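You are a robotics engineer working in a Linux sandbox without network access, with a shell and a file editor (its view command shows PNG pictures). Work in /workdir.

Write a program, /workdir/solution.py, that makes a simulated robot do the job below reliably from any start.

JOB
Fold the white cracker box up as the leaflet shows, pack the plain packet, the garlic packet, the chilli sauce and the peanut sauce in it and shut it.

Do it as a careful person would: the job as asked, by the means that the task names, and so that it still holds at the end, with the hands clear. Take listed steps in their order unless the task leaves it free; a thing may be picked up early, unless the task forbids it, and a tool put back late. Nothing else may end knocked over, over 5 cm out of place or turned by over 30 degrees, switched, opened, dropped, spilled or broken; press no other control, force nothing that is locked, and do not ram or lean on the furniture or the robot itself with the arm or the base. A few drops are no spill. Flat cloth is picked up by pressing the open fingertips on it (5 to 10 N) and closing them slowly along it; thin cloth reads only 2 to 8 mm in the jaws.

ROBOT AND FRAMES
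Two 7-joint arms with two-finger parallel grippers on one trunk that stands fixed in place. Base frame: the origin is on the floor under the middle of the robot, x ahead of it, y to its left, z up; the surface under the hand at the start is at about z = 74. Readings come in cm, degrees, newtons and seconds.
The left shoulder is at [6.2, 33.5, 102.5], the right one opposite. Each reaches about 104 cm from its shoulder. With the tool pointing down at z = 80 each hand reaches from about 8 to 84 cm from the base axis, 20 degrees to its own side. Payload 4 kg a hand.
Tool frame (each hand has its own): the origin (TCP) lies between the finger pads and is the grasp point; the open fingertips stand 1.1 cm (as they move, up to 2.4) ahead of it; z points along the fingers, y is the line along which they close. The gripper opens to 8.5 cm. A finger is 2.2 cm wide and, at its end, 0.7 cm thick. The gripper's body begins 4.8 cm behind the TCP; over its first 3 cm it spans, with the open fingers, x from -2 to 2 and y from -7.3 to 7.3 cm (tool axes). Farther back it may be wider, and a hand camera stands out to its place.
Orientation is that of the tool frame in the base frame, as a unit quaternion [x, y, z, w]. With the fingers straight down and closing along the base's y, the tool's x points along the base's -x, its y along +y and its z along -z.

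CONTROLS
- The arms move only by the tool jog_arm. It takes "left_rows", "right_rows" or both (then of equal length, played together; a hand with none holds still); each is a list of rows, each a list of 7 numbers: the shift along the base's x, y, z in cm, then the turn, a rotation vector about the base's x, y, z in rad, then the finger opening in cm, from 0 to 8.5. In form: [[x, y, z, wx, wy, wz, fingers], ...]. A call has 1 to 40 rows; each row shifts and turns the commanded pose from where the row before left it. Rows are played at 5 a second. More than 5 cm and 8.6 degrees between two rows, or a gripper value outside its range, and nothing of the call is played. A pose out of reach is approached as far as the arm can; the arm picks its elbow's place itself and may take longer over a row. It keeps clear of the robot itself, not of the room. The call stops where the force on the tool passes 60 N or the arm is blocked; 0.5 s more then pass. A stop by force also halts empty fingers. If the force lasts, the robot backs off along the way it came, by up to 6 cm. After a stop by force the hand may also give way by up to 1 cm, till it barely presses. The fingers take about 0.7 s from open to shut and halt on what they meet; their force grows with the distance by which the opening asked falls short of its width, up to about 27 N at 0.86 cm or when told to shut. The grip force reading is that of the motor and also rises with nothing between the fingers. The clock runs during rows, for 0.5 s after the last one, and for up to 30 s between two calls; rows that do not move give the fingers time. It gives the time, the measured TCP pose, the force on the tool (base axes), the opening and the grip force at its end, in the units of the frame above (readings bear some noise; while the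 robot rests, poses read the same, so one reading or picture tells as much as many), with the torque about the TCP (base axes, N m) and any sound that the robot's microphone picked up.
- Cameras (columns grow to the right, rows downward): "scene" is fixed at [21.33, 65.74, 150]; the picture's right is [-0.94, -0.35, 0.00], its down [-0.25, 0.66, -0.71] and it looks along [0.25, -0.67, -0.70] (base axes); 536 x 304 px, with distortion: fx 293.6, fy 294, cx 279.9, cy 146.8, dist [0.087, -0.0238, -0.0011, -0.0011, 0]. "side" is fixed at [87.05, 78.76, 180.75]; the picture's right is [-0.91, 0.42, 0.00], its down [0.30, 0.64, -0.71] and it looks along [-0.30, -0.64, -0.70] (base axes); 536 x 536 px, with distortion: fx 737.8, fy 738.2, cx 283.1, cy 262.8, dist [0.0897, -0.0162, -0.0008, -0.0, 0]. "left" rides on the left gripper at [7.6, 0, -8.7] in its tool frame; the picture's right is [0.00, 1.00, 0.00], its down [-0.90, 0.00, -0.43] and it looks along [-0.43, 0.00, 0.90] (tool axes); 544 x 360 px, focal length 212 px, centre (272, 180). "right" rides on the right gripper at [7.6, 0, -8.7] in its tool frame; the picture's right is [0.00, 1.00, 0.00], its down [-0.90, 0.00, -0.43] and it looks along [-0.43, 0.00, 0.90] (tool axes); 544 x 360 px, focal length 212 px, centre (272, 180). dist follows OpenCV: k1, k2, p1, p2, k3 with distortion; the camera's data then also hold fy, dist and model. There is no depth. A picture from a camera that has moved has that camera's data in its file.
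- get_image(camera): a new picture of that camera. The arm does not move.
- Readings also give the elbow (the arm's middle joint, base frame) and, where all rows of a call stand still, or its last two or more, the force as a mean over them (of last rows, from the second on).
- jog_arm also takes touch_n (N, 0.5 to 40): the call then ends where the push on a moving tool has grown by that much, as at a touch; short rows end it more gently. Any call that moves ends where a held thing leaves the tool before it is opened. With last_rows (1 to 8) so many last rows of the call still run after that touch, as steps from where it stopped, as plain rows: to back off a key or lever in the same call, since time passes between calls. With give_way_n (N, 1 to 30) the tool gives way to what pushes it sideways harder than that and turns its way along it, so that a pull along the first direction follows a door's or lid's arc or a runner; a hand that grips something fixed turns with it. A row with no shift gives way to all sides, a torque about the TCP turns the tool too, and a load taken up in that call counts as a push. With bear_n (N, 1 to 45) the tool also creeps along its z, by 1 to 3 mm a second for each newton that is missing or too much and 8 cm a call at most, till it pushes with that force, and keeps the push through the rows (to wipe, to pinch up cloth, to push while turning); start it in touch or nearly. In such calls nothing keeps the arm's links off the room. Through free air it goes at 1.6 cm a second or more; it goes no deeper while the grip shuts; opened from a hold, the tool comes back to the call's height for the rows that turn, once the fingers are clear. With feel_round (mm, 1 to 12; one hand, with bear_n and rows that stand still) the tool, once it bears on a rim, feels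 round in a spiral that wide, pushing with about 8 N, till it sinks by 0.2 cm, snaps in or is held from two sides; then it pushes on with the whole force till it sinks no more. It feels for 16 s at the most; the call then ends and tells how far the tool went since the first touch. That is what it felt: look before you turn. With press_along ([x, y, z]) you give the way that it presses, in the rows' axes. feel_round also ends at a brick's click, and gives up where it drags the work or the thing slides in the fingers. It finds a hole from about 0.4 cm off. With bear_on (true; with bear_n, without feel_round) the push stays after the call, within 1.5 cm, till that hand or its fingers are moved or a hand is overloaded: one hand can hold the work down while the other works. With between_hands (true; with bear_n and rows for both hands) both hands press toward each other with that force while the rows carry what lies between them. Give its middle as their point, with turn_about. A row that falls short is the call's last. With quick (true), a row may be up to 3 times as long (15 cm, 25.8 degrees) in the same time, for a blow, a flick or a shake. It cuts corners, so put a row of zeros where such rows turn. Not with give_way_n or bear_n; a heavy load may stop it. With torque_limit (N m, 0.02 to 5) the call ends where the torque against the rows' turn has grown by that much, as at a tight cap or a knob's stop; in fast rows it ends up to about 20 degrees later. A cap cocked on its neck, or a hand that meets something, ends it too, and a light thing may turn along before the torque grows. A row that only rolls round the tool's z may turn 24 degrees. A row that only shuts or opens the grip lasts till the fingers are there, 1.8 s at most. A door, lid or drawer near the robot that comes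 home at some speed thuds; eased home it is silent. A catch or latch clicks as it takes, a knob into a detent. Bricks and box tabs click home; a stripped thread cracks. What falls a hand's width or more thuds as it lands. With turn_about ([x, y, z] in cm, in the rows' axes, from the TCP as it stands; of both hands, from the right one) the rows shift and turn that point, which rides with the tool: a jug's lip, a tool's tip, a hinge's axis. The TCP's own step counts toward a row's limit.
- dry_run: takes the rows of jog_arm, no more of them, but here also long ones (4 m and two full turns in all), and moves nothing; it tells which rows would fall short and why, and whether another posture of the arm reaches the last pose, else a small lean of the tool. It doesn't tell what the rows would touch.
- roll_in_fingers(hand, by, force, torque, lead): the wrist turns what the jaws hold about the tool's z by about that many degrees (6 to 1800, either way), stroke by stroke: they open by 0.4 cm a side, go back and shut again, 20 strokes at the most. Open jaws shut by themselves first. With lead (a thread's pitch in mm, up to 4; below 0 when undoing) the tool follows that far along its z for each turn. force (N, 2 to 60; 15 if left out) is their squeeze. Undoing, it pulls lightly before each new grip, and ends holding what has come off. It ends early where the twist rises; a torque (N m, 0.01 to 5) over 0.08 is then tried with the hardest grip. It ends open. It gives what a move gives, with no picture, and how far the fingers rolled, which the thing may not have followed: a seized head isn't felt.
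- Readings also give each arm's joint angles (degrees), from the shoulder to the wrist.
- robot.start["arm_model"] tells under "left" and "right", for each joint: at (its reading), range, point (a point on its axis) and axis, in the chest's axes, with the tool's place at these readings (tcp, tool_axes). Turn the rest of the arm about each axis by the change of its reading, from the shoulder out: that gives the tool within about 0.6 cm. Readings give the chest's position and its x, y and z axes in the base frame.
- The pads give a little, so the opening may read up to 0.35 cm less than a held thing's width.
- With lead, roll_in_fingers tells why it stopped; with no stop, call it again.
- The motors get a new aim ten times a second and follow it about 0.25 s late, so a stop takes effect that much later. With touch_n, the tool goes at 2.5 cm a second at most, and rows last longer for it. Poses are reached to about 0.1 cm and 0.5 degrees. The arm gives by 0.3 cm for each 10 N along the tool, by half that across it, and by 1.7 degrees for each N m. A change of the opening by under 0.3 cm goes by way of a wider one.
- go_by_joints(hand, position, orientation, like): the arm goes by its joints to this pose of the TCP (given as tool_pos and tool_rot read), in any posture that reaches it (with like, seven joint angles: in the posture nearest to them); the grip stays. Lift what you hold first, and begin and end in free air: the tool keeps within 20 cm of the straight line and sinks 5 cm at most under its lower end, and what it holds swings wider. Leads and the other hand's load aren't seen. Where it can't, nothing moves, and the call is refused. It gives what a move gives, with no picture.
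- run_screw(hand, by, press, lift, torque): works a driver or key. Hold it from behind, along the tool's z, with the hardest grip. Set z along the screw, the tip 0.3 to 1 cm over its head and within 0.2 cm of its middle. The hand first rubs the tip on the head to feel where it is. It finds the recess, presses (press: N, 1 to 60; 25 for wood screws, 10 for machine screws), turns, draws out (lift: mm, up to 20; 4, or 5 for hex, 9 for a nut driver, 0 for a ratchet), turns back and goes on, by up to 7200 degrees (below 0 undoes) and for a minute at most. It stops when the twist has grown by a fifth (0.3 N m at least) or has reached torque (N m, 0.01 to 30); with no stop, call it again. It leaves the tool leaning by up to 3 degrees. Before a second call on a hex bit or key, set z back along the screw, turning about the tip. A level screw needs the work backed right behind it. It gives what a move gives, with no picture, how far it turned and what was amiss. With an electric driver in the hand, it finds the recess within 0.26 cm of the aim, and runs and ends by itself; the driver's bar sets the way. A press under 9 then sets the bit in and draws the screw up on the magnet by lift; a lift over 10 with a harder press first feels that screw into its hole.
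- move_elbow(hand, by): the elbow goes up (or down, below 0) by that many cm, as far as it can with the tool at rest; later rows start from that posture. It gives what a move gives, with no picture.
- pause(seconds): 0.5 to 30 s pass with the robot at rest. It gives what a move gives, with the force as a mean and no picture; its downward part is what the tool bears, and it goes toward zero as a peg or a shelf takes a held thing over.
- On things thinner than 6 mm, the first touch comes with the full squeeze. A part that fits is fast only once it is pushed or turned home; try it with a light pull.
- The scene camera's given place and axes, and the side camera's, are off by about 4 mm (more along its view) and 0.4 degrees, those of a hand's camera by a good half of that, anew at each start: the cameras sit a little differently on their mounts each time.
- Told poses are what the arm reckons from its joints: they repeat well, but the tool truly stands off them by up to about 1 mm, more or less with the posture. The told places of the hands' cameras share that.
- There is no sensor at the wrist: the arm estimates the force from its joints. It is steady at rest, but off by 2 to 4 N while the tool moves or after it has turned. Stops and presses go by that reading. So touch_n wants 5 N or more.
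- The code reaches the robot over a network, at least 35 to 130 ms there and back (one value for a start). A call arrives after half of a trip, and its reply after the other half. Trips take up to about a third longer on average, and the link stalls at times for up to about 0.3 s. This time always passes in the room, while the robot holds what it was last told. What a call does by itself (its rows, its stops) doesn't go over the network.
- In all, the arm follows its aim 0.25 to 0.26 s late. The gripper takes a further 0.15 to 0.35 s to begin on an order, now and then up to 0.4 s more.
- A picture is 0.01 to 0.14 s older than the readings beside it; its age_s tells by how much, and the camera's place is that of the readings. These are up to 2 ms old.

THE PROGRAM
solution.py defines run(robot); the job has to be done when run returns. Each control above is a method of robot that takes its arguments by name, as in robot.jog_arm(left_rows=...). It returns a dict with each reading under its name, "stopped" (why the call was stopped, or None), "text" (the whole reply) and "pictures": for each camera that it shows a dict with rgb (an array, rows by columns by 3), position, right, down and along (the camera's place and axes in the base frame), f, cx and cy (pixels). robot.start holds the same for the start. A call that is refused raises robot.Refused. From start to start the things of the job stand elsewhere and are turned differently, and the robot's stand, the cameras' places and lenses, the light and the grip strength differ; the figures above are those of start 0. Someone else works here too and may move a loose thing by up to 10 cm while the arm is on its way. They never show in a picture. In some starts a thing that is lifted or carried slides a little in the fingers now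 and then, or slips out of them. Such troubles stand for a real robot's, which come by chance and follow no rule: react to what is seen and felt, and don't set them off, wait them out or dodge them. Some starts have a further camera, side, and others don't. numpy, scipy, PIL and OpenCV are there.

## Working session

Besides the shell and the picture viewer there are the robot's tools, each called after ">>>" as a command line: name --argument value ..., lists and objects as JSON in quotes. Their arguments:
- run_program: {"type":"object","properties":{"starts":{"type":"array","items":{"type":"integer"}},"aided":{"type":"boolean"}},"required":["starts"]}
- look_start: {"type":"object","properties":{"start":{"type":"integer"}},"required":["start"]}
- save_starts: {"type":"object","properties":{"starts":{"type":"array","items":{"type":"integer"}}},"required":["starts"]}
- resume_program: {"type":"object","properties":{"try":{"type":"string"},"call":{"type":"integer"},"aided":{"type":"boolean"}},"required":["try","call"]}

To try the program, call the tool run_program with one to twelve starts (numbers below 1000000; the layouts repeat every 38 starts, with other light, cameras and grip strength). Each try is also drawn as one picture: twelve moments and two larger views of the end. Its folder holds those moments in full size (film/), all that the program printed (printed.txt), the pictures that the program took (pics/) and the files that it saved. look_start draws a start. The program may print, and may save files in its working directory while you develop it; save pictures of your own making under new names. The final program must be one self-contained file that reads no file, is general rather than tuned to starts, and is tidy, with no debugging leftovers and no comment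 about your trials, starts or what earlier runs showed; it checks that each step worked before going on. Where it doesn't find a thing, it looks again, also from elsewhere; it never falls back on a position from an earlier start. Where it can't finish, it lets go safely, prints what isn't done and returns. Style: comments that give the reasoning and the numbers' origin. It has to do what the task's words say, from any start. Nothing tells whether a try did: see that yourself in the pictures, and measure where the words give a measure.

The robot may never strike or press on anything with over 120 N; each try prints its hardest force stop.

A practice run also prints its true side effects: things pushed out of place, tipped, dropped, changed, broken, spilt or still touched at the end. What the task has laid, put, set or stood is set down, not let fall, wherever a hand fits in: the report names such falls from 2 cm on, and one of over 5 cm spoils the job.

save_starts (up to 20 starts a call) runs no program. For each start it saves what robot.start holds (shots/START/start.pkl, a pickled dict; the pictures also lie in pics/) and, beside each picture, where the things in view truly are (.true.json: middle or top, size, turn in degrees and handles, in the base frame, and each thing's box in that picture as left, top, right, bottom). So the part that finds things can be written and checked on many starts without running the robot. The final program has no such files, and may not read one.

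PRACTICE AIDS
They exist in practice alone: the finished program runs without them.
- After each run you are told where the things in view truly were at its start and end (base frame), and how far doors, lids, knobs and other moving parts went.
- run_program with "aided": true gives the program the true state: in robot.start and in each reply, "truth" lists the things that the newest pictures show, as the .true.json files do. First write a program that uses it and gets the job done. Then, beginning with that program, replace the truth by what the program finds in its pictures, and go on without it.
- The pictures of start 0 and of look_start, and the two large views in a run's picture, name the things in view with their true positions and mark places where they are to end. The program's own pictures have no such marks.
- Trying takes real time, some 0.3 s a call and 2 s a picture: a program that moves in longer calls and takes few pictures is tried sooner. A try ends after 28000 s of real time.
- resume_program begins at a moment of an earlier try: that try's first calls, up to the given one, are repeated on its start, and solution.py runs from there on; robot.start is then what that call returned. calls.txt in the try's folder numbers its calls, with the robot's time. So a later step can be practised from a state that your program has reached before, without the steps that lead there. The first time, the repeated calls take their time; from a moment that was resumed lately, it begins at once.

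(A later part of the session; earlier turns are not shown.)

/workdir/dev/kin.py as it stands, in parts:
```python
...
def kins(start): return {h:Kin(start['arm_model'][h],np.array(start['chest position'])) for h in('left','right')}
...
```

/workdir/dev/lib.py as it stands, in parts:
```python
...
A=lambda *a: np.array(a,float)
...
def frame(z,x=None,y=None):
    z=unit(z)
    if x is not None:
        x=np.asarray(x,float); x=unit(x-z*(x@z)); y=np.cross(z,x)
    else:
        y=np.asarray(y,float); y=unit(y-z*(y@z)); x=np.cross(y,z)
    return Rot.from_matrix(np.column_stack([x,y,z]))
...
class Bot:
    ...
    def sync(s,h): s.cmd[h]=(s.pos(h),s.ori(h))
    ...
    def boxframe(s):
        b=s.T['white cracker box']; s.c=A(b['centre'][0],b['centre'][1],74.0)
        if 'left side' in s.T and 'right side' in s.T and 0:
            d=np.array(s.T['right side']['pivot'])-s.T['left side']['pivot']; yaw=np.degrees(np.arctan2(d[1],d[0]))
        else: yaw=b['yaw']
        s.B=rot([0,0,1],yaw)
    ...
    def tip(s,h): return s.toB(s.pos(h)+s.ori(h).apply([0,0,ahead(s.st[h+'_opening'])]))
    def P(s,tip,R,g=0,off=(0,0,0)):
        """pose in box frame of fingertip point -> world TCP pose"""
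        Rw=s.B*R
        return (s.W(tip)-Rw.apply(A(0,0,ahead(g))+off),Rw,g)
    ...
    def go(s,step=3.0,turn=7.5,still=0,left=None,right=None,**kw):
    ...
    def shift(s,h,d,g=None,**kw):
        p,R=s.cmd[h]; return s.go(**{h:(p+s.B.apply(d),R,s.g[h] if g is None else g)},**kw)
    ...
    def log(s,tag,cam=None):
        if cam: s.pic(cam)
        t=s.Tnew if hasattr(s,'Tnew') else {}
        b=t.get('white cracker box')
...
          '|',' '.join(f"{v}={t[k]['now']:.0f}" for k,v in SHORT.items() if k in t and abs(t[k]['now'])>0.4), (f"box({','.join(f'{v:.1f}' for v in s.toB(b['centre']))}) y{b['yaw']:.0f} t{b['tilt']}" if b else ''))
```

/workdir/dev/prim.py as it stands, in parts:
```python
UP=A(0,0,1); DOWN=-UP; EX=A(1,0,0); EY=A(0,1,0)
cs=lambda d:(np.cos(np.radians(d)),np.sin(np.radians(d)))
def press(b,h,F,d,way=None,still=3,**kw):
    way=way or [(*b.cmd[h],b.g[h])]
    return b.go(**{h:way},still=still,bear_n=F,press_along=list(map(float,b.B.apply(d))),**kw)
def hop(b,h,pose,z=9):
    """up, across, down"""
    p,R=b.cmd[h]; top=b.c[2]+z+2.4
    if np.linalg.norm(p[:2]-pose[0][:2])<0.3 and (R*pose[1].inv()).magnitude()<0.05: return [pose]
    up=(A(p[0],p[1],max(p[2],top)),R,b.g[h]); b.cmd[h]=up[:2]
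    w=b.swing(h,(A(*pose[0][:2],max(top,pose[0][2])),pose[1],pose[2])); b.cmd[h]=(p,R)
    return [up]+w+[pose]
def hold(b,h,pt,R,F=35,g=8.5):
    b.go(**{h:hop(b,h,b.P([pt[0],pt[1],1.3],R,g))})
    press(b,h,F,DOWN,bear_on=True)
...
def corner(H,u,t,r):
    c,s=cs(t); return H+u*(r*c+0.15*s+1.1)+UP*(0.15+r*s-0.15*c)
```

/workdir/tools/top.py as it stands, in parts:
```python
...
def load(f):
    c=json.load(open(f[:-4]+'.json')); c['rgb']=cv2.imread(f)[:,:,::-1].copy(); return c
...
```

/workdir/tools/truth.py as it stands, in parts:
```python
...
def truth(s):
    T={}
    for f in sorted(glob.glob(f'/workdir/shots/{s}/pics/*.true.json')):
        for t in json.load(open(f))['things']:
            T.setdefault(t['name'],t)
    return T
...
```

View /workdir/view/a.png

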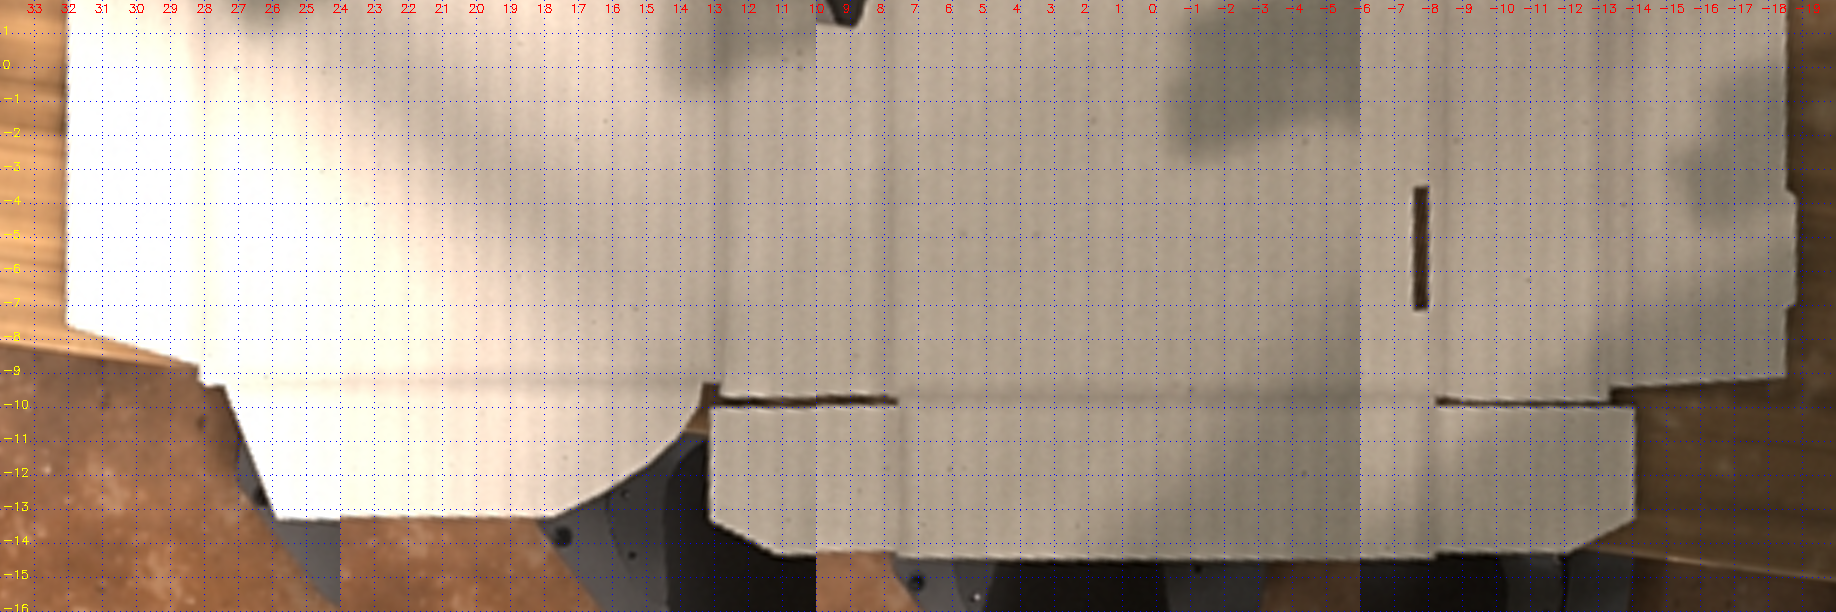

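```bash
cd /workdir; echo ------; cat mk lg; echo ------; cat dev/lib.py; echo ------; cat dev/kin.py; echo ------; cat dev/prim.py; echo -----; cat dev/e02.py
```

```text
------
#!/bin/bash
cd /workdir; cat dev/lib.py dev/kin.py "${@/#/dev/}" > solution.py; python3 -m py_compile solution.py
#!/bin/bash
cd /workdir; d=$(ls -d runs/* | tail -1); echo $d; date +%T; cat $(find $d -name log.txt)
------
import numpy as np, cv2
from scipy.spatial.transform import Rotation as Rot, Slerp
np.set_printoptions(precision=2, suppress=True, linewidth=200)
_LOG=open('log.txt','w')
def print(*a): _LOG.write(' '.join(map(str,a))+'\n'); _LOG.flush()
A=lambda *a: np.array(a,float)
def unit(v): v=np.asarray(v,float); return v/np.linalg.norm(v)
def frame(z,x=None,y=None):
    z=unit(z)
    if x is not None:
        x=np.asarray(x,float); x=unit(x-z*(x@z)); y=np.cross(z,x)
    else:
        y=np.asarray(y,float); y=unit(y-z*(y@z)); x=np.cross(y,z)
    return Rot.from_matrix(np.column_stack([x,y,z]))
def rot(ax,deg): return Rot.from_rotvec(unit(ax)*np.radians(deg))
def ahead(g):
    return 2.4+5.715*(np.sqrt(1-(g/11.43-0.103)**2)-0.9947)
SHORT={'left side':'LS','right side':'RS','left front ear':'LFE','right front ear':'RFE','left back ear':'LBE','right back ear':'RBE','front wall':'FW','wall top':'WT','inner wall':'IW','back wall':'BW','lid':'LID','left lid wing':'LW','right lid wing':'RW','lid flap':'FL'}
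class Bot:
    def __init__(s,robot):
        s.r=robot; s.st=dict(robot.start); s.cmd={}; s.T={}
        for h in('left','right'): s.sync(h); 
        s.g={h:min(8.5,max(0,s.st[h+'_opening'])) for h in('left','right')}
        for h in s.g:
            if s.g[h]<0.15: s.g[h]=0
        s.take(robot.start)
    def pos(s,h): return np.array(s.st[h+'_tool_pos'],float)
    def ori(s,h): return Rot.from_quat(s.st[h+'_tool_rot'])
    def force(s,h): return np.array(s.st[h+'_wrist_force'],float)
    def sync(s,h): s.cmd[h]=(s.pos(h),s.ori(h))
    def take(s,r):
        s.st.update(r)
        if r.get('truth'):
            tr=r['truth']; tr=tr['things'] if isinstance(tr,dict) else tr
            s.Tnew={t['name'].replace('white cracker box ',''):t for t in tr}; s.T.update(s.Tnew)
        return r
    def boxframe(s):
        b=s.T['white cracker box']; s.c=A(b['centre'][0],b['centre'][1],74.0)
        if 'left side' in s.T and 'right side' in s.T and 0:
            d=np.array(s.T['right side']['pivot'])-s.T['left side']['pivot']; yaw=np.degrees(np.arctan2(d[1],d[0]))
        else: yaw=b['yaw']
        s.B=rot([0,0,1],yaw)
    def W(s,p): return s.c+s.B.apply(p)
    def toB(s,p): return s.B.inv().apply(np.asarray(p)-s.c)
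    def tip(s,h): return s.toB(s.pos(h)+s.ori(h).apply([0,0,ahead(s.st[h+'_opening'])]))
    def P(s,tip,R,g=0,off=(0,0,0)):
        """pose in box frame of fingertip point -> world TCP pose"""
        Rw=s.B*R
        return (s.W(tip)-Rw.apply(A(0,0,ahead(g))+off),Rw,g)
    def rows(s,h,way,step,turn):
        p,R=s.cmd[h]; g=s.g[h]; out=[]
        for (q,Q,f) in way:
            d=q-p; w=(Q*R.inv()).as_rotvec()
            n=max(1,int(np.ceil(max(np.linalg.norm(d)/step,np.degrees(np.linalg.norm(w))/turn)-1e-6)))
            for i in range(n): out.append([*(d/n),*(w/n),float(np.clip(g+(f-g)*(i+1)/n,0,8.5))])
            p,R,g=q,Q,f
        return out
    def go(s,step=3.0,turn=7.5,still=0,left=None,right=None,**kw):
        ways={h:(w if isinstance(w,list) else [w]) for h,w in(('left',left),('right',right)) if w is not None}
        rows={h:s.rows(h,w,step,turn) for h,w in ways.items()}
        n=max(map(len,rows.values()))+still
        for h in rows: rows[h]+= [[0]*6+[rows[h][-1][6]]]*(n-len(rows[h]))
        for i in range(0,n,40):
            r=s.take(s.r.jog_arm(**{h+'_rows':[list(map(float,x)) for x in v[i:i+40]] for h,v in rows.items()},**kw))
            if r['stopped']: break
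        for h,w in ways.items():
            s.g[h]=w[-1][2]
            if r['stopped'] or kw: s.sync(h)
            else:
                s.cmd[h]=w[-1][:2]
                e=np.linalg.norm(s.pos(h)-w[-1][0]); a=np.degrees((s.ori(h)*w[-1][1].inv()).magnitude())
                if e>1.2 or a>5: print('  !short',h,round(e,1),round(a,1),r['text'][:0]); s.sync(h)
        if r['stopped']: print('  stopped:',r['stopped'][:90])
        return r
    def shift(s,h,d,g=None,**kw):
        p,R=s.cmd[h]; return s.go(**{h:(p+s.B.apply(d),R,s.g[h] if g is None else g)},**kw)
    def pic(s,c): return s.take(s.r.get_image(camera=c))['pictures'][c]
    def log(s,tag,cam=None):
        if cam: s.pic(cam)
        t=s.Tnew if hasattr(s,'Tnew') else {}
        b=t.get('white cracker box')
        print(f"[{tag}] ",' '.join(f"{h[0].upper()}({','.join(f'{v:.2f}' for v in s.tip(h))}) F({','.join(str(int(round(v))) for v in s.B.inv().apply(s.force(h)))}) g{s.st[h+'_opening']:.1f}" for h in('left','right')),
          '|',' '.join(f"{v}={t[k]['now']:.0f}" for k,v in SHORT.items() if k in t and abs(t[k]['now'])>0.4), (f"box({','.join(f'{v:.1f}' for v in s.toB(b['centre']))}) y{b['yaw']:.0f} t{b['tilt']}" if b else ''))
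------

class Kin:
    def __init__(s,model,chest):
        s.at=np.radians(model['at']); s.lim=np.radians(model['range'])
        s.pt=np.array(model['point'])+chest; s.ax=np.array([unit(a) for a in model['axis']])
        s.tcp=np.array(model['tcp'])+chest; s.R0=Rot.from_matrix(np.array(model['tool_axes']).T).as_matrix()
    def fk(s,q):
        R=np.eye(3); t=np.zeros(3); P=[];Ax=[]
        M=Rot.from_rotvec(s.ax*(q-s.at)[:,None]).as_matrix()
        for i in range(7):
            P.append(R@s.pt[i]+t); Ax.append(R@s.ax[i])
            t=t+R@(s.pt[i]-M[i]@s.pt[i]); R=R@M[i]
        return R@s.tcp+t,R@s.R0,np.array(P),np.array(Ax)
    def ik(s,p,R,seed=None,j3=0.0):
        Rm=R.as_matrix()
        if seed is None:
            w=p-31*Rm[:,2]-s.pt[0]
            q=np.radians([np.degrees(np.arctan2(w[1],w[0]))*s.ax[0][2],30,0,80,0,70,0.])
            _,R1,_,Ax=s.fk(q)
            q[6]=np.arctan2(np.cross(R1[:,0],Rm[:,0])@Ax[6],R1[:,0]@Rm[:,0])
        else: q=np.array(seed,float)
        for it in range(60):
            x,R1,P,Ax=s.fk(q)
            e=np.r_[(p-x)/30,Rot.from_matrix(Rm@R1.T).as_rotvec()]
            J=np.vstack([np.cross(Ax,x-P).T/30,Ax.T])
            Ji=J.T@np.linalg.inv(J@J.T+1e-4*np.eye(6))
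            b=np.zeros(7); b[2]=j3-q[2]
            dq=Ji@e+(np.eye(7)-Ji@J)@b
            q+=dq*min(1,0.4/max(1e-9,np.abs(dq).max()))
            if np.abs(dq).max()<1e-3: break
        q=(q+np.pi)%(2*np.pi)-np.pi
        return q,np.linalg.norm(e)
def kins(start): return {h:Kin(start['arm_model'][h],np.array(start['chest position'])) for h in('left','right')}
def _joints(s,h): return np.radians(s.st[h+'_joint angles'])
def _swing(s,h,pose):
    """waypoints to pose, turning the wrist the way its joints allow"""
    K=s.K[h]; q0=_joints(s,h); q1,e=K.ik(pose[0],pose[1]); p0,R0=s.cmd[h]
    if e>0.02 or (np.abs(q1)>np.abs(K.lim).max(1)-0.03).any(): print('  !ik',h,round(e,3),np.degrees(q1).round())
    n=int(np.abs(q1-q0).max()/0.35)+1; out=[]
    for i in range(1,n):
        out.append((p0+(pose[0]-p0)*i/n,Rot.from_matrix(K.fk(q0+(q1-q0)*i/n)[1]),s.g[h]+(pose[2]-s.g[h])*i/n))
    return out+[pose]
def _byj(s,h,pose):
    q,e=s.K[h].ik(pose[0],pose[1])
    r=s.take(s.r.go_by_joints(hand=h,position=list(map(float,pose[0])),orientation=list(map(float,pose[1].as_quat())),like=list(map(float,np.degrees(q)))))
    s.sync(h); print('byj',h,np.degrees(q).round(),s.st[h+'_joint angles'],r['stopped'])
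Bot.swing=_swing; Bot.byj=_byj
def mkbot(robot,K=None):
    b=Bot(robot); b.K=kins(robot.start) if 'arm_model' in robot.start else None
    return b
------

UP=A(0,0,1); DOWN=-UP; EX=A(1,0,0); EY=A(0,1,0)
cs=lambda d:(np.cos(np.radians(d)),np.sin(np.radians(d)))
def press(b,h,F,d,way=None,still=3,**kw):
    way=way or [(*b.cmd[h],b.g[h])]
    return b.go(**{h:way},still=still,bear_n=F,press_along=list(map(float,b.B.apply(d))),**kw)
def hop(b,h,pose,z=9):
    """up, across, down"""
    p,R=b.cmd[h]; top=b.c[2]+z+2.4
    if np.linalg.norm(p[:2]-pose[0][:2])<0.3 and (R*pose[1].inv()).magnitude()<0.05: return [pose]
    up=(A(p[0],p[1],max(p[2],top)),R,b.g[h]); b.cmd[h]=up[:2]
    w=b.swing(h,(A(*pose[0][:2],max(top,pose[0][2])),pose[1],pose[2])); b.cmd[h]=(p,R)
    return [up]+w+[pose]
def hold(b,h,pt,R,F=35,g=8.5):
    b.go(**{h:hop(b,h,b.P([pt[0],pt[1],1.3],R,g))})
    press(b,h,F,DOWN,bear_on=True)
def lift(b,h,H,u,L,R,F,t0,t1,dt=3,gap=0.6,log=False):
    """friction lift with the narrow side of closed pads"""
    start=H+u*(L+gap+1.1)
    b.go(**{h:hop(b,h,b.P(start+UP*0.5,R),z=b.tip(h)[2]+0.5 if t0 else 9)})
    b.shift(h,[0,0,-1.0],touch_n=6,step=0.2); b.log('down')
    press(b,h,F,-u,still=2); b.log('bear')
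    p0=b.tip(h); c0,s0=cs(t0)
    def arc(t): c,s=cs(t); return b.P(p0+u*L*(c-c0)+UP*L*(s-s0),R)
    ts=np.arange(t0+dt,t1+0.1,dt)
    for part in (np.array_split(ts,log) if log else [ts]):
        press(b,h,F,-u,[arc(t) for t in part],still=0); b.log(f'arc {part[-1]}')
def corner(H,u,t,r):
    c,s=cs(t); return H+u*(r*c+0.15*s+1.1)+UP*(0.15+r*s-0.15*c)
-----
def run(robot):
    b=mkbot(robot); b.boxframe()
    RL=frame([0,-0.55,-1],x=[0,1,0]); R=frame(DOWN,x=EX)
    b.byj('right',b.P([5,-28,28],R))
    hold(b,'left',(1,5.5),RL,40); b.log('hold','side')
    for sx,F in ((1,20),(-1,9)):
        H=A(9.65*sx,-3.5,0); u=EX*sx
        lift(b,'right',H,u,4.85,R,F,0,42,log=3)
        b.shift('right',u*3+UP*0.5); b.log('off')
```

```bash
cd /workdir; ls; ls runs; ls view | head -100; cat tools/top.py tools/truth.py
```

```text
__pycache__
dev
lg
mk
pics
runs
shots
solution.py
start0
tools
view
002_start1
004_start0
005_start0
006_start0
007_start0
008_start0
009_start0
010_start0
011_start0
012_start0
013_start7
a.png
b.png
side0.png
side1.png
import numpy as np, cv2
def project(c,P):
    d=P-np.asarray(c['position']); z=d@np.asarray(c['along']); zz=np.where(z>0.5,z,np.nan)
    x=d@np.asarray(c['right'])/zz; y=d@np.asarray(c['down'])/zz
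    if c.get('dist') is not None:
        k1,k2,p1,p2,k3=c['dist']; r=x*x+y*y; r=np.where(r<2.2,r,np.nan); f=1+k1*r+k2*r*r+k3*r**3
        x,y=x*f+2*p1*x*y+p2*(r+2*x*x),y*f+p1*(r+2*y*y)+2*p2*x*y
    return np.stack([c['f']*x+c['cx'],c.get('fy',c['f'])*y+c['cy']],-1)
def top(c,x0,x1,y0,y1,s,z=74.0):
    X,Y=np.meshgrid(np.arange(x1,x0,-1/s),np.arange(y1,y0,-1/s),indexing='ij')
    uv=np.nan_to_num(project(c,np.stack([X,Y,X*0+z],-1)),nan=-9).astype(np.float32)
    return cv2.remap(c['rgb'],uv[...,0]-0.5,uv[...,1]-0.5,cv2.INTER_LINEAR)
import json
def load(f):
    c=json.load(open(f[:-4]+'.json')); c['rgb']=cv2.imread(f)[:,:,::-1].copy(); return c
def boxview(c,cen,yaw,s=30,z=74.3,xr=(-16,16),yr=(-20,34)):
    X,Y=np.meshgrid(np.arange(xr[1],xr[0],-1/s),np.arange(yr[1],yr[0],-1/s),indexing='ij')
    a=np.radians(yaw); P=np.stack([cen[0]+X*np.cos(a)-Y*np.sin(a),cen[1]+X*np.sin(a)+Y*np.cos(a),X*0+z],-1)
    uv=np.nan_to_num(project(c,P),nan=-9).astype(np.float32)
    return cv2.remap(c['rgb'],uv[...,0]-0.5,uv[...,1]-0.5,cv2.INTER_CUBIC)
import json,glob,pickle
def truth(s):
    T={}
    for f in sorted(glob.glob(f'/workdir/shots/{s}/pics/*.true.json')):
        for t in json.load(open(f))['things']:
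            T.setdefault(t['name'],t)
    return T
def start(s): return pickle.load(open(f'/workdir/shots/{s}/start.pkl','rb'))
```

View /workdir/start0/pics/000_side.png

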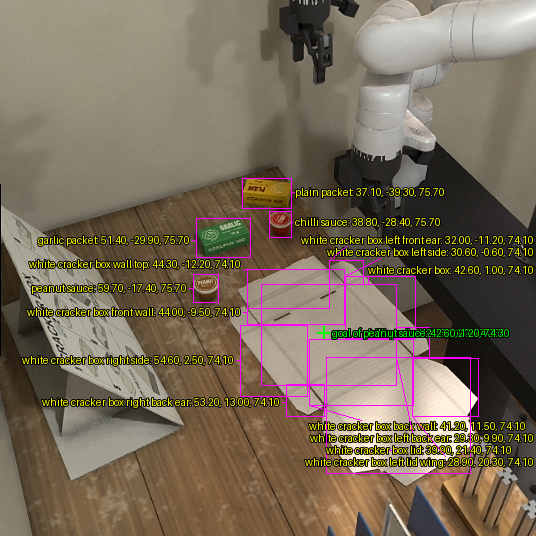

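```bash
cd /workdir; ls runs/002_start1 runs/002_start1/* runs/013_start7 runs/013_start7/* pics | head -80; cat runs/013_start7/calls.txt | head -30; python3 -c "
import sys; sys.path.insert(0,'tools')
from truth import *
import json
T=truth(0)
for k,v in T.items(): print(json.dumps(v)[:420])
"
```

```text
runs/013_start7/calls.txt
runs/013_start7/film.png
runs/013_start7/log.txt
runs/013_start7/printed.txt
runs/013_start7/solution.py

pics:

runs/002_start1:
pics

runs/002_start1/pics:
000_left.json
000_left.png
000_right.json
000_right.png
000_scene.json
000_scene.png
000_side.json
000_side.png

runs/013_start7:
calls.txt
film
film.png
log.txt
pics
printed.txt
solution.py

runs/013_start7/film:
00_0s.png
01_7s.png
02_7s.png
03_16s.png
04_23s.png
05_23s.png
06_30s.png
07_30s.png
08_36s.png
09_42s.png
10_42s.png
11_45s.png

runs/013_start7/pics:
000_left.json
000_left.png
000_right.json
000_right.png
000_scene.json
000_scene.png
000_side.json
000_side.png
007_side.json
007_side.png
1 7.0 s go_by_joints
2 15.6 s jog_arm
3 18.0 s jog_arm
4 19.4 s jog_arm
5 19.5 s get_image
6 23.4 s jog_arm
7 25.3 s jog_arm
8 26.5 s jog_arm
9 28.1 s jog_arm
10 29.7 s jog_arm
11 31.0 s jog_arm
12 32.2 s jog_arm
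13 36.2 s jog_arm
14 37.9 s jog_arm
15 39.1 s jog_arm
16 40.7 s jog_arm
17 42.3 s jog_arm
18 43.7 s jog_arm
19 44.7 s jog_arm
{"name": "white cracker box", "centre": [42.6, 1.0, 74.1], "size": [19.3, 16.3, 0.3], "yaw": 7.0, "tilt": 0, "foot_top_z": [74.0, 74.3], "box": [200, 93, 306, 205]}
{"name": "plain packet", "centre": [37.1, -39.3, 75.7], "size": [10.0, 5.0, 3.4], "yaw": -35.0, "tilt": 0, "foot_top_z": [74.0, 77.4], "box": [0, 89, 44, 160]}
{"name": "white cracker box inside", "top": [42.6, 1.2, 74.3], "size": [16.6, 12.6], "yaw": 7.0}
{"name": "garlic packet", "centre": [51.4, -29.9, 75.7], "size": [10.0, 5.0, 3.4], "yaw": 180.0, "tilt": 0, "foot_top_z": [74.0, 77.4], "box": [70, 174, 125, 226]}
{"name": "chilli sauce", "centre": [38.8, -28.4, 75.7], "size": [4.8, 4.8, 3.4], "yaw": 44.0, "tilt": 0, "foot_top_z": [74.0, 77.4], "box": [59, 122, 102, 153]}
{"name": "peanut sauce", "centre": [59.7, -17.4, 75.7], "size": [4.8, 4.8, 3.4], "yaw": 169.0, "tilt": 0, "foot_top_z": [74.0, 77.4]}
{"name": "white cracker box left side", "centre": [30.6, -0.6, 74.1], "moves": "turns", "axis": [-0.13, 0.99, 0.0], "pivot": [33.0, -0.3, 74.1], "now": -0.0, "shut_open": [90.0, 0.0], "box": [194, 60, 297, 106]}
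{"name": "white cracker box back wall", "centre": [41.2, 11.5, 74.1], "moves": "turns", "axis": [0.99, 0.13, 0.0], "pivot": [41.5, 9.1, 74.1], "now": -0.0, "shut_open": [90.0, 0.0], "box": [299, 89, 330, 196]}
{"name": "white cracker box left back ear", "centre": [29.3, 9.9, 74.1], "handles": [[30.0, 12.0, 74.1]], "moves": "turns", "axis": [0.99, 0.13, 0.0], "pivot": [29.6, 7.2, 74.1], "now": 0.0, "shut_open": [90.0, 0.0], "box": [295, 58, 331, 91]}
{"name": "white cracker box front wall", "centre": [44.0, -9.5, 74.1], "moves": "turns", "axis": [-0.99, -0.13, 0.0], "pivot": [43.6, -7.1, 74.1], "now": -0.0, "shut_open": [90.0, 0.0], "box": [172, 106, 226, 208]}
{"name": "white cracker box left front ear", "centre": [32.0, -11.2, 74.1], "handles": [[33.3, -13.4, 74.1]], "moves": "turns", "axis": [-0.99, -0.13, 0.0], "pivot": [31.6, -8.3, 74.1], "now": -0.0, "shut_open": [90.0, 0.0], "box": [160, 76, 202, 109]}
{"name": "white cracker box wall top", "centre": [44.3, -12.2, 74.1], "moves": "turns", "axis": [-0.99, -0.13, 0.0], "pivot": [44.3, -11.9, 74.1], "now": -0.0, "shut_open": [90.0, 0.0], "box": [169, 112, 202, 207]}
{"name": "white cracker box right side", "centre": [54.6, 2.5, 74.1], "moves": "turns", "axis": [0.13, -0.99, 0.0], "pivot": [52.2, 2.2, 74.1], "now": 0.0, "shut_open": [90.0, 0.0], "box": [227, 197, 306, 224]}
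{"name": "white cracker box lid", "centre": [39.9, 21.4, 74.1], "moves": "turns", "axis": [0.99, 0.13, 0.0], "pivot": [40.9, 13.8, 74.1], "now": -0.0, "shut_open": [90.0, 0.0], "box": [329, 78, 427, 192]}
{"name": "white cracker box right back ear", "centre": [53.2, 13.0, 74.1], "handles": [[52.5, 15.0, 74.1]], "moves": "turns", "axis": [0.99, 0.13, 0.0], "pivot": [53.6, 10.3, 74.1], "now": 0.0, "shut_open": [90.0, 0.0], "box": [304, 194, 332, 215]}
{"name": "white cracker box left lid wing", "centre": [28.9, 20.3, 74.1], "handles": [[27.4, 21.2, 74.1]], "moves": "turns", "axis": [-0.13, 0.99, 0.0], "pivot": [30.8, 20.3, 74.1], "now": 0.0, "shut_open": [90.0, 0.0], "box": [333, 52, 422, 92]}
```

```bash
cd /workdir; cat >> dev/kin.py <<'E'
def mkbot(robot):
    b=Bot(robot)
    if 'arm_model' in robot.start: b.K=kins(robot.start)
    else:
        import pickle; b.K=kins(pickle.load(open('/workdir/shots/0/start.pkl','rb')))
    return b
E
cat > dev/p2.py <<'E'
def settle(b,h):
    b.sync(h)
def edge_lift(b,h,H,u,L,R,F=20,t1=45,dt=3,gap=0.6):
    start=H+u*(L+gap+1.1)
    b.go(**{h:hop(b,h,b.P(start+UP*0.6,R))}); b.sync(h)
    b.go(**{h:b.P(start-UP*0.05,R)},step=0.4); b.sync(h); b.log('down')
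    press(b,h,F,-u,still=2); b.log('bear')
    p0=b.tip(h)
    def arc(t): c,s=cs(t); return b.P(p0+u*L*(c-1)+UP*L*s,R)
    press(b,h,F,-u,[arc(t) for t in np.arange(dt,t1+0.1,dt)],still=0); b.log('lifted')
def overfold(b,h,H,u,L,R,t1,r=3.8):
    z=b.tip(h)[2]
    way=[b.P(H+u*(L*cs(t)[0]+1.25)+UP*min(r,z+L*(cs(t)[1]-cs(45)[1])),R) for t in (60,75,88)]
    b.go(**{h:way}); b.sync(h); b.log('90')
    b.go(**{h:[b.P(corner(H,u,t,r),R) for t in np.linspace(100,t1,6)]},still=1); b.log('over')
def ear(b,h,sx,sy,R,t1,alpha=80,r=3.6,z=1.3):
    u=EX*sx; H=A(sx*(9.65+z/np.tan(np.radians(alpha))),sy*7.8,z)
    def at(t):
        c,s=cs(t); e=EY*sy*c-u*s; m=-EY*sy*s-u*c
        return H+r*e-(0.15+abs(m[0])*1.1+abs(m[1])*0.9)*m
    first=at(0)+u*2.0
    b.go(**{h:hop(b,h,b.P(first,R),z=7)+[b.P(at(t),R) for t in np.linspace(0,t1,10)]},still=1); b.log('ear')
    b.go(**{h:[b.P(at(t1)-u*1.5+UP*1,R),b.P(at(t1)-u*2+UP*6,R)]}); b.sync(h)
E
cat > dev/e03.py <<'E'
def run(robot):
    b=mkbot(robot); b.boxframe()
    RR=frame([0,0.55,-1],x=[0,-1,0]); RL=frame([0,-0.55,-1],x=[0,1,0])
    b.byj('right',b.P([0,-22,22],RR))
    b.go(left=b.swing('left',b.P([10,10,14],frame(DOWN,x=-EX))))
    hold(b,'right',(0,-4.5),RR,40,g=5); b.log('hold','side')
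    R=frame(DOWN,x=-EX)
    for sx in (1,-1):
        H=A(9.65*sx,3.0,0); u=EX*sx
        edge_lift(b,'left',H,u,4.85,R); overfold(b,'left',H,u,4.85,R,143); b.log('over','side')
        b.go(left=[b.P(corner(H,u,t,4.0)+UP*0.3,R) for t in (125,105)]+[b.P(H+u*1+UP*7,R)]); b.sync('left'); b.log('off','side')
    for sx in (-1,1):
        ear(b,'left',sx,1,R,150); b.log('ear off','side')
    b.go(left=b.swing('left',b.P([0,20,14],RL)),right=hop(b,'right',b.P([0,-14,12],frame(DOWN,x=EX)),z=12))
    hold(b,'left',(0,3.0),RL,40,g=5); b.log('hold','side')
    R=frame(DOWN,x=EX)
    for sx in (-1,1):
        ear(b,'right',sx,-1,R,150); b.log('ear off','side')
E
./mk prim.py p2.py e03.py
```

```text
(no output)
```

>>> run_program --starts '[0]' --aided true

```text
start 0: the program ran to its end; ended at 82 s after 40 calls; force stops 0; side effects: order box is still touched; picture: runs/014_start0/film.png
truly, at the start (base frame, cm): white cracker box middle [42.6, 1.0, 74.1], turned 7.0 degrees; plain packet middle [37.1, -39.3, 75.7], turned -35.0 degrees; white cracker box inside top [42.6, 1.2, 74.3], turned 7.0 degrees; garlic packet middle [51.4, -29.9, 75.7], turned 180.0 degrees; chilli sauce middle [38.8, -28.4, 75.7], turned 44.0 degrees; peanut sauce middle [59.7, -17.4, 75.7], turned 169.0 degrees; white cracker box left side middle [30.6, -0.6, 74.1], turned to -0.0 degrees (shut 90.0, open 0.0); white cracker box back wall middle [41.2, 11.5, 74.1], turned to -0.0 degrees (shut 90.0, open 0.0); white cracker box left back ear middle [29.3, 9.9, 74.1], turned to 0.0 degrees (shut 90.0, open 0.0); white cracker box front wall middle [44.0, -9.5, 74.1], turned to -0.0 degrees (shut 90.0, open 0.0); white cracker box left front ear middle [32.0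, -11.2, 74.1], turned to -0.0 degrees (shut 90.0, open 0.0); white cracker box wall top middle [44.3, -12.2, 74.1], turned to -0.0 degrees (shut 90.0, open 0.0); white cracker box right side middle [54.6, 2.5, 74.1], turned to 0.0 degrees (shut 90.0, open 0.0); white cracker box lid middle [39.9, 21.4, 74.1], turned to -0.0 degrees (shut 90.0, open 0.0); white cracker box right back ear middle [53.2, 13.0, 74.1], turned to 0.0 degrees (shut 90.0, open 0.0); white cracker box left lid wing middle [28.9, 20.3, 74.1], turned to 0.0 degrees (shut 90.0, open 0.0)
truly, at the end (base frame, cm): white cracker box middle [43.7, 1.0, 74.1], turned 5.0 degrees; plain packet middle [37.1, -39.3, 75.7], turned -35.0 degrees; white cracker box inside top [43.7, 1.1, 74.3], turned 5.0 degrees; garlic packet middle [51.4, -29.9, 75.7], turned 180.0 degrees; chilli sauce middle [38.8, -28.4, 75.7], turned 44.0 degrees; peanut sauce middle [59.7, -17.4, 75.7], turned 169.0 degrees; white cracker box back wall middle [42.7, 11.5, 74.1], turned to 0.2 degrees (shut 90.0, open 0.0); white cracker box front wall middle [44.7, -9.6, 74.2], turned to 0.5 degrees (shut 90.0, open 0.0); white cracker box left side middle [31.7, -0.2, 74.2], turned to 0.7 degrees (shut 90.0, open 0.0); white cracker box right side middle [55.5, 2.1, 75.0], turned to 21.2 degrees (shut 90.0, open 0.0); white cracker box wall top middle [44.9, -12.3, 74.2], turned to -0.0 degrees (shut 90.0, open 0.0); white cracker box right front ear middle [56.5, -8.6, 75.0], turned to -1.3 degrees (shut 90.0, open 0.0); white cracker box left back ear middle [30.7, 10.3, 74.2], turned to 0.1 degrees (shut 90.0, open 0.0); white cracker box right back ear middle [54.5, 12.5, 75.0], turned to -1.0 degrees (shut 90.0, open 0.0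); white cracker box inner wall middle [45.2, -15.0, 74.2], turned to -0.0 degrees (shut 90.0, open 0.0); white cracker box lid middle [41.8, 21.5, 74.2], turned to -0.2 degrees (shut 90.0, open 0.0)
truly, parts that move: white cracker box left side turns from 90 (shut) to 0 (open) degrees: -0 at the start, -0 to 0.7 on the way, 0.7 at the end; white cracker box back wall turns from 90 (shut) to 0 (open) degrees: -0 at the start, -0 to 0.2 on the way, 0.2 at the end; white cracker box left back ear turns from 90 (shut) to 0 (open) degrees: 0 at the start, 0 to 0.1 on the way, 0.1 at the end; white cracker box front wall turns from 90 (shut) to 0 (open) degrees: -0 at the start, -0 to 0.5 on the way, 0.5 at the end; white cracker box left front ear turns from 90 (shut) to 0 (open) degrees: -0 at the start, -0 to 0.2 on the way, 0.2 at the end; white cracker box wall top turns from 90 (shut) to 0 (open) degrees: -0 at the start, -0 to -0 on the way, -0 at the end; white cracker box right side turns from 90 (shut) to 0 (open) degrees: 0 at the start, 0 to 63.8 on the way, 21.2 at the end; white cracker box lid turns from 90 (shut) to 0 (open) degrees: -0 at the start, -0.2 to -0 on the way, -0.2 at the end
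```

```bash
cd /workdir; ./lg
```

```text
runs/014_start0
01:28:48
byj right [ -5.  21.  -0. 102. -31.  68. -63.] [-5.3, 20.7, 0.1, 101.3, -30.4, 68.1, -63.6] None
[hold]  L(9.95,9.95,14.00) F(0,1,0) g0.0 R(-0.03,-4.45,0.77) F(-2,-1,37) g5.5 |  box(0.0,0.0,0.1) y7 t0
[down]  L(16.26,2.96,0.01) F(0,1,-1) g0.0 R(-0.07,-4.45,0.77) F(-3,-2,40) g5.5 |  box(0.0,0.0,0.1) y7 t0
[bear]  L(15.47,3.11,0.21) F(13,-1,-1) g0.0 R(-0.08,-4.40,0.75) F(-3,-3,40) g5.5 | RS=2 box(0.0,0.0,0.1) y8 t0
[lifted]  L(12.71,3.28,4.35) F(11,5,12) g0.0 R(-0.15,-4.35,0.79) F(-4,-2,39) g5.5 | RS=64 box(-0.2,0.1,0.1) y8 t0
  !short left 1.4 1.1 
[90]  L(10.07,2.73,2.88) F(-1,2,-1) g0.0 R(-0.14,-4.35,0.79) F(-4,-2,39) g5.5 | RS=28 box(-0.2,0.1,0.1) y8 t0
[over]  L(7.73,3.03,2.51) F(0,0,-1) g0.0 R(-0.13,-4.35,0.79) F(-3,-2,39) g5.5 | RS=28 box(-0.2,0.1,0.1) y8 t0
[over]  L(7.73,3.03,2.51) F(0,0,-1) g0.0 R(-0.13,-4.35,0.79) F(-3,-2,39) g5.5 | RS=28 box(-0.2,0.1,0.1) y8 t0
[off]  L(10.64,3.03,7.04) F(-1,0,-1) g0.0 R(-0.13,-4.35,0.79) F(-3,-2,39) g5.5 | RS=28 box(-0.2,0.1,0.1) y8 t0
[down]  L(-16.14,3.00,-0.06) F(0,1,-1) g0.0 R(-0.11,-4.35,0.79) F(-2,-1,39) g5.5 | RS=28 box(-0.2,0.1,0.1) y8 t0
[bear]  L(-15.42,3.16,-0.03) F(-14,3,2) g0.0 R(0.07,-4.38,0.75) F(-1,-1,38) g5.5 | RS=28 box(0.1,0.1,0.1) y8 t0
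[lifted]  L(-9.08,3.04,3.37) F(0,1,-1) g0.0 R(0.57,-4.35,0.69) F(1,0,40) g5.6 | RS=28 FW=0 box(1.1,-0.0,0.1) y5 t0
[90]  L(-11.05,2.97,3.80) F(-1,1,-1) g0.0 R(0.57,-4.35,0.69) F(0,0,39) g5.6 | RS=28 FW=0 box(1.1,-0.0,0.1) y5 t0
[over]  L(-7.82,3.02,2.54) F(-1,0,-1) g0.0 R(0.57,-4.35,0.69) F(1,0,39) g5.6 | RS=28 FW=0 box(1.1,-0.0,0.1) y5 t0
[over]  L(-7.82,3.02,2.54) F(-1,0,-1) g0.0 R(0.57,-4.35,0.69) F(1,0,39) g5.6 | RS=28 FW=0 box(1.1,-0.0,0.1) y5 t0
[off]  L(-10.60,2.93,7.01) F(0,0,-1) g0.0 R(0.57,-4.35,0.69) F(1,0,40) g5.6 | RS=28 FW=0 box(1.1,-0.0,0.1) y5 t0
[ear]  L(-6.80,5.50,1.29) F(0,2,-1) g0.0 R(0.55,-4.35,0.69) F(1,1,40) g5.6 | RS=28 FW=0 box(1.1,-0.0,0.1) y5 t0
[ear off]  L(-4.73,5.48,7.30) F(0,1,-1) g0.0 R(0.55,-4.35,0.69) F(2,0,40) g5.6 | RS=28 FW=0 box(1.1,-0.0,0.1) y5 t0
[ear]  L(6.68,5.51,1.21) F(-1,2,-1) g0.0 R(0.56,-4.35,0.69) F(1,0,40) g5.6 | RS=23 RBE=-2 FW=0 box(1.1,-0.0,0.1) y5 t0
[ear off]  L(4.70,5.51,7.31) F(0,1,0) g0.0 R(0.56,-4.34,0.69) F(2,1,40) g5.6 | RS=23 RBE=-2 FW=0 box(1.1,-0.0,0.1) y5 t0
  stopped: stopped in row 3 (right hand): the held thing left the tool; the commanded pose is now the
[hold]  L(0.28,3.08,0.73) F(-6,8,35) g5.5 R(-0.02,-4.62,3.14) F(3,1,0) g5.0 | LS=1 RS=23 RBE=-2 FW=0 box(1.0,-0.1,0.1) y5 t0
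[ear]  L(0.29,3.06,0.72) F(-6,8,40) g5.6 R(-7.00,-5.58,1.13) F(1,0,1) g0.0 | LS=1 RS=23 RBE=-2 FW=0 box(1.1,-0.1,0.1) y5 t0
[ear off]  L(0.29,3.06,0.72) F(-6,8,40) g5.6 R(-4.91,-5.57,7.05) F(2,0,1) g0.0 | LS=1 RS=23 RBE=-2 FW=0 box(1.1,-0.1,0.1) y5 t0
[ear]  L(0.30,3.05,0.72) F(-6,8,40) g5.6 R(6.78,-5.50,1.25) F(1,1,0) g0.0 | LS=1 RS=21 RFE=-1 RBE=-1 FW=0 box(1.1,-0.1,0.1) y5 t0
[ear off]  L(0.31,3.05,0.72) F(-5,7,40) g5.6 R(4.76,-5.50,7.26) F(1,1,1) g0.0 | LS=1 RS=21 RFE=-1 RBE=-1 FW=0 box(1.1,-0.1,0.1) y5 t0
```

```bash
cd /workdir; cat > dev/e04.py <<'E'
def run(robot):
    b=mkbot(robot); b.boxframe()
    RR=frame([0,0.55,-1],x=[0,-1,0]); RV=frame(DOWN,x=[0,-1,0])
    b.byj('right',b.P([0,-22,22],RR))
    b.go(left=b.swing('left',b.P([10,10,14],frame(DOWN,x=-EX))))
    R=frame(DOWN,x=-EX)
    for name,RH,g in (('lean',RR,5),('vert',RV,5)):
        b.boxframe()
        hold(b,'right',(0,-4.5),RH,40,g=g); b.log('hold '+name,'side')
        for i in range(3):
            press(b,'right',40,DOWN,[(b.cmd['right'][0]+b.B.apply([0.5,0,0]),b.cmd['right'][1],g)],still=2,bear_on=True); b.log('drag')
        b.shift('right',[0,0,3]); b.sync('right'); b.boxframe()
        hold(b,'right',(0,-4.5),RH,40,g=g); b.log('hold '+name,'side')
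        start=A(-16.0,-3,0) if name=='vert' else A(-16,3,0)
        b.go(left=hop(b,'left',b.P(start+UP*0.6,R))); b.sync('left')
        b.go(left=b.P(start-UP*0.05,R),step=0.4); b.sync('left'); b.log('down')
        for F in (10,15,20,25,30):
            press(b,'left',F,EX,still=5,bear_on=True); b.log(f'bear {F}')
        b.shift('left',[-2,0,1]); b.sync('left'); b.log('off')
        b.shift('right',[0,0,3]); b.sync('right'); b.log('off')
E
./mk prim.py p2.py e04.py
```

```text
(no output)
```

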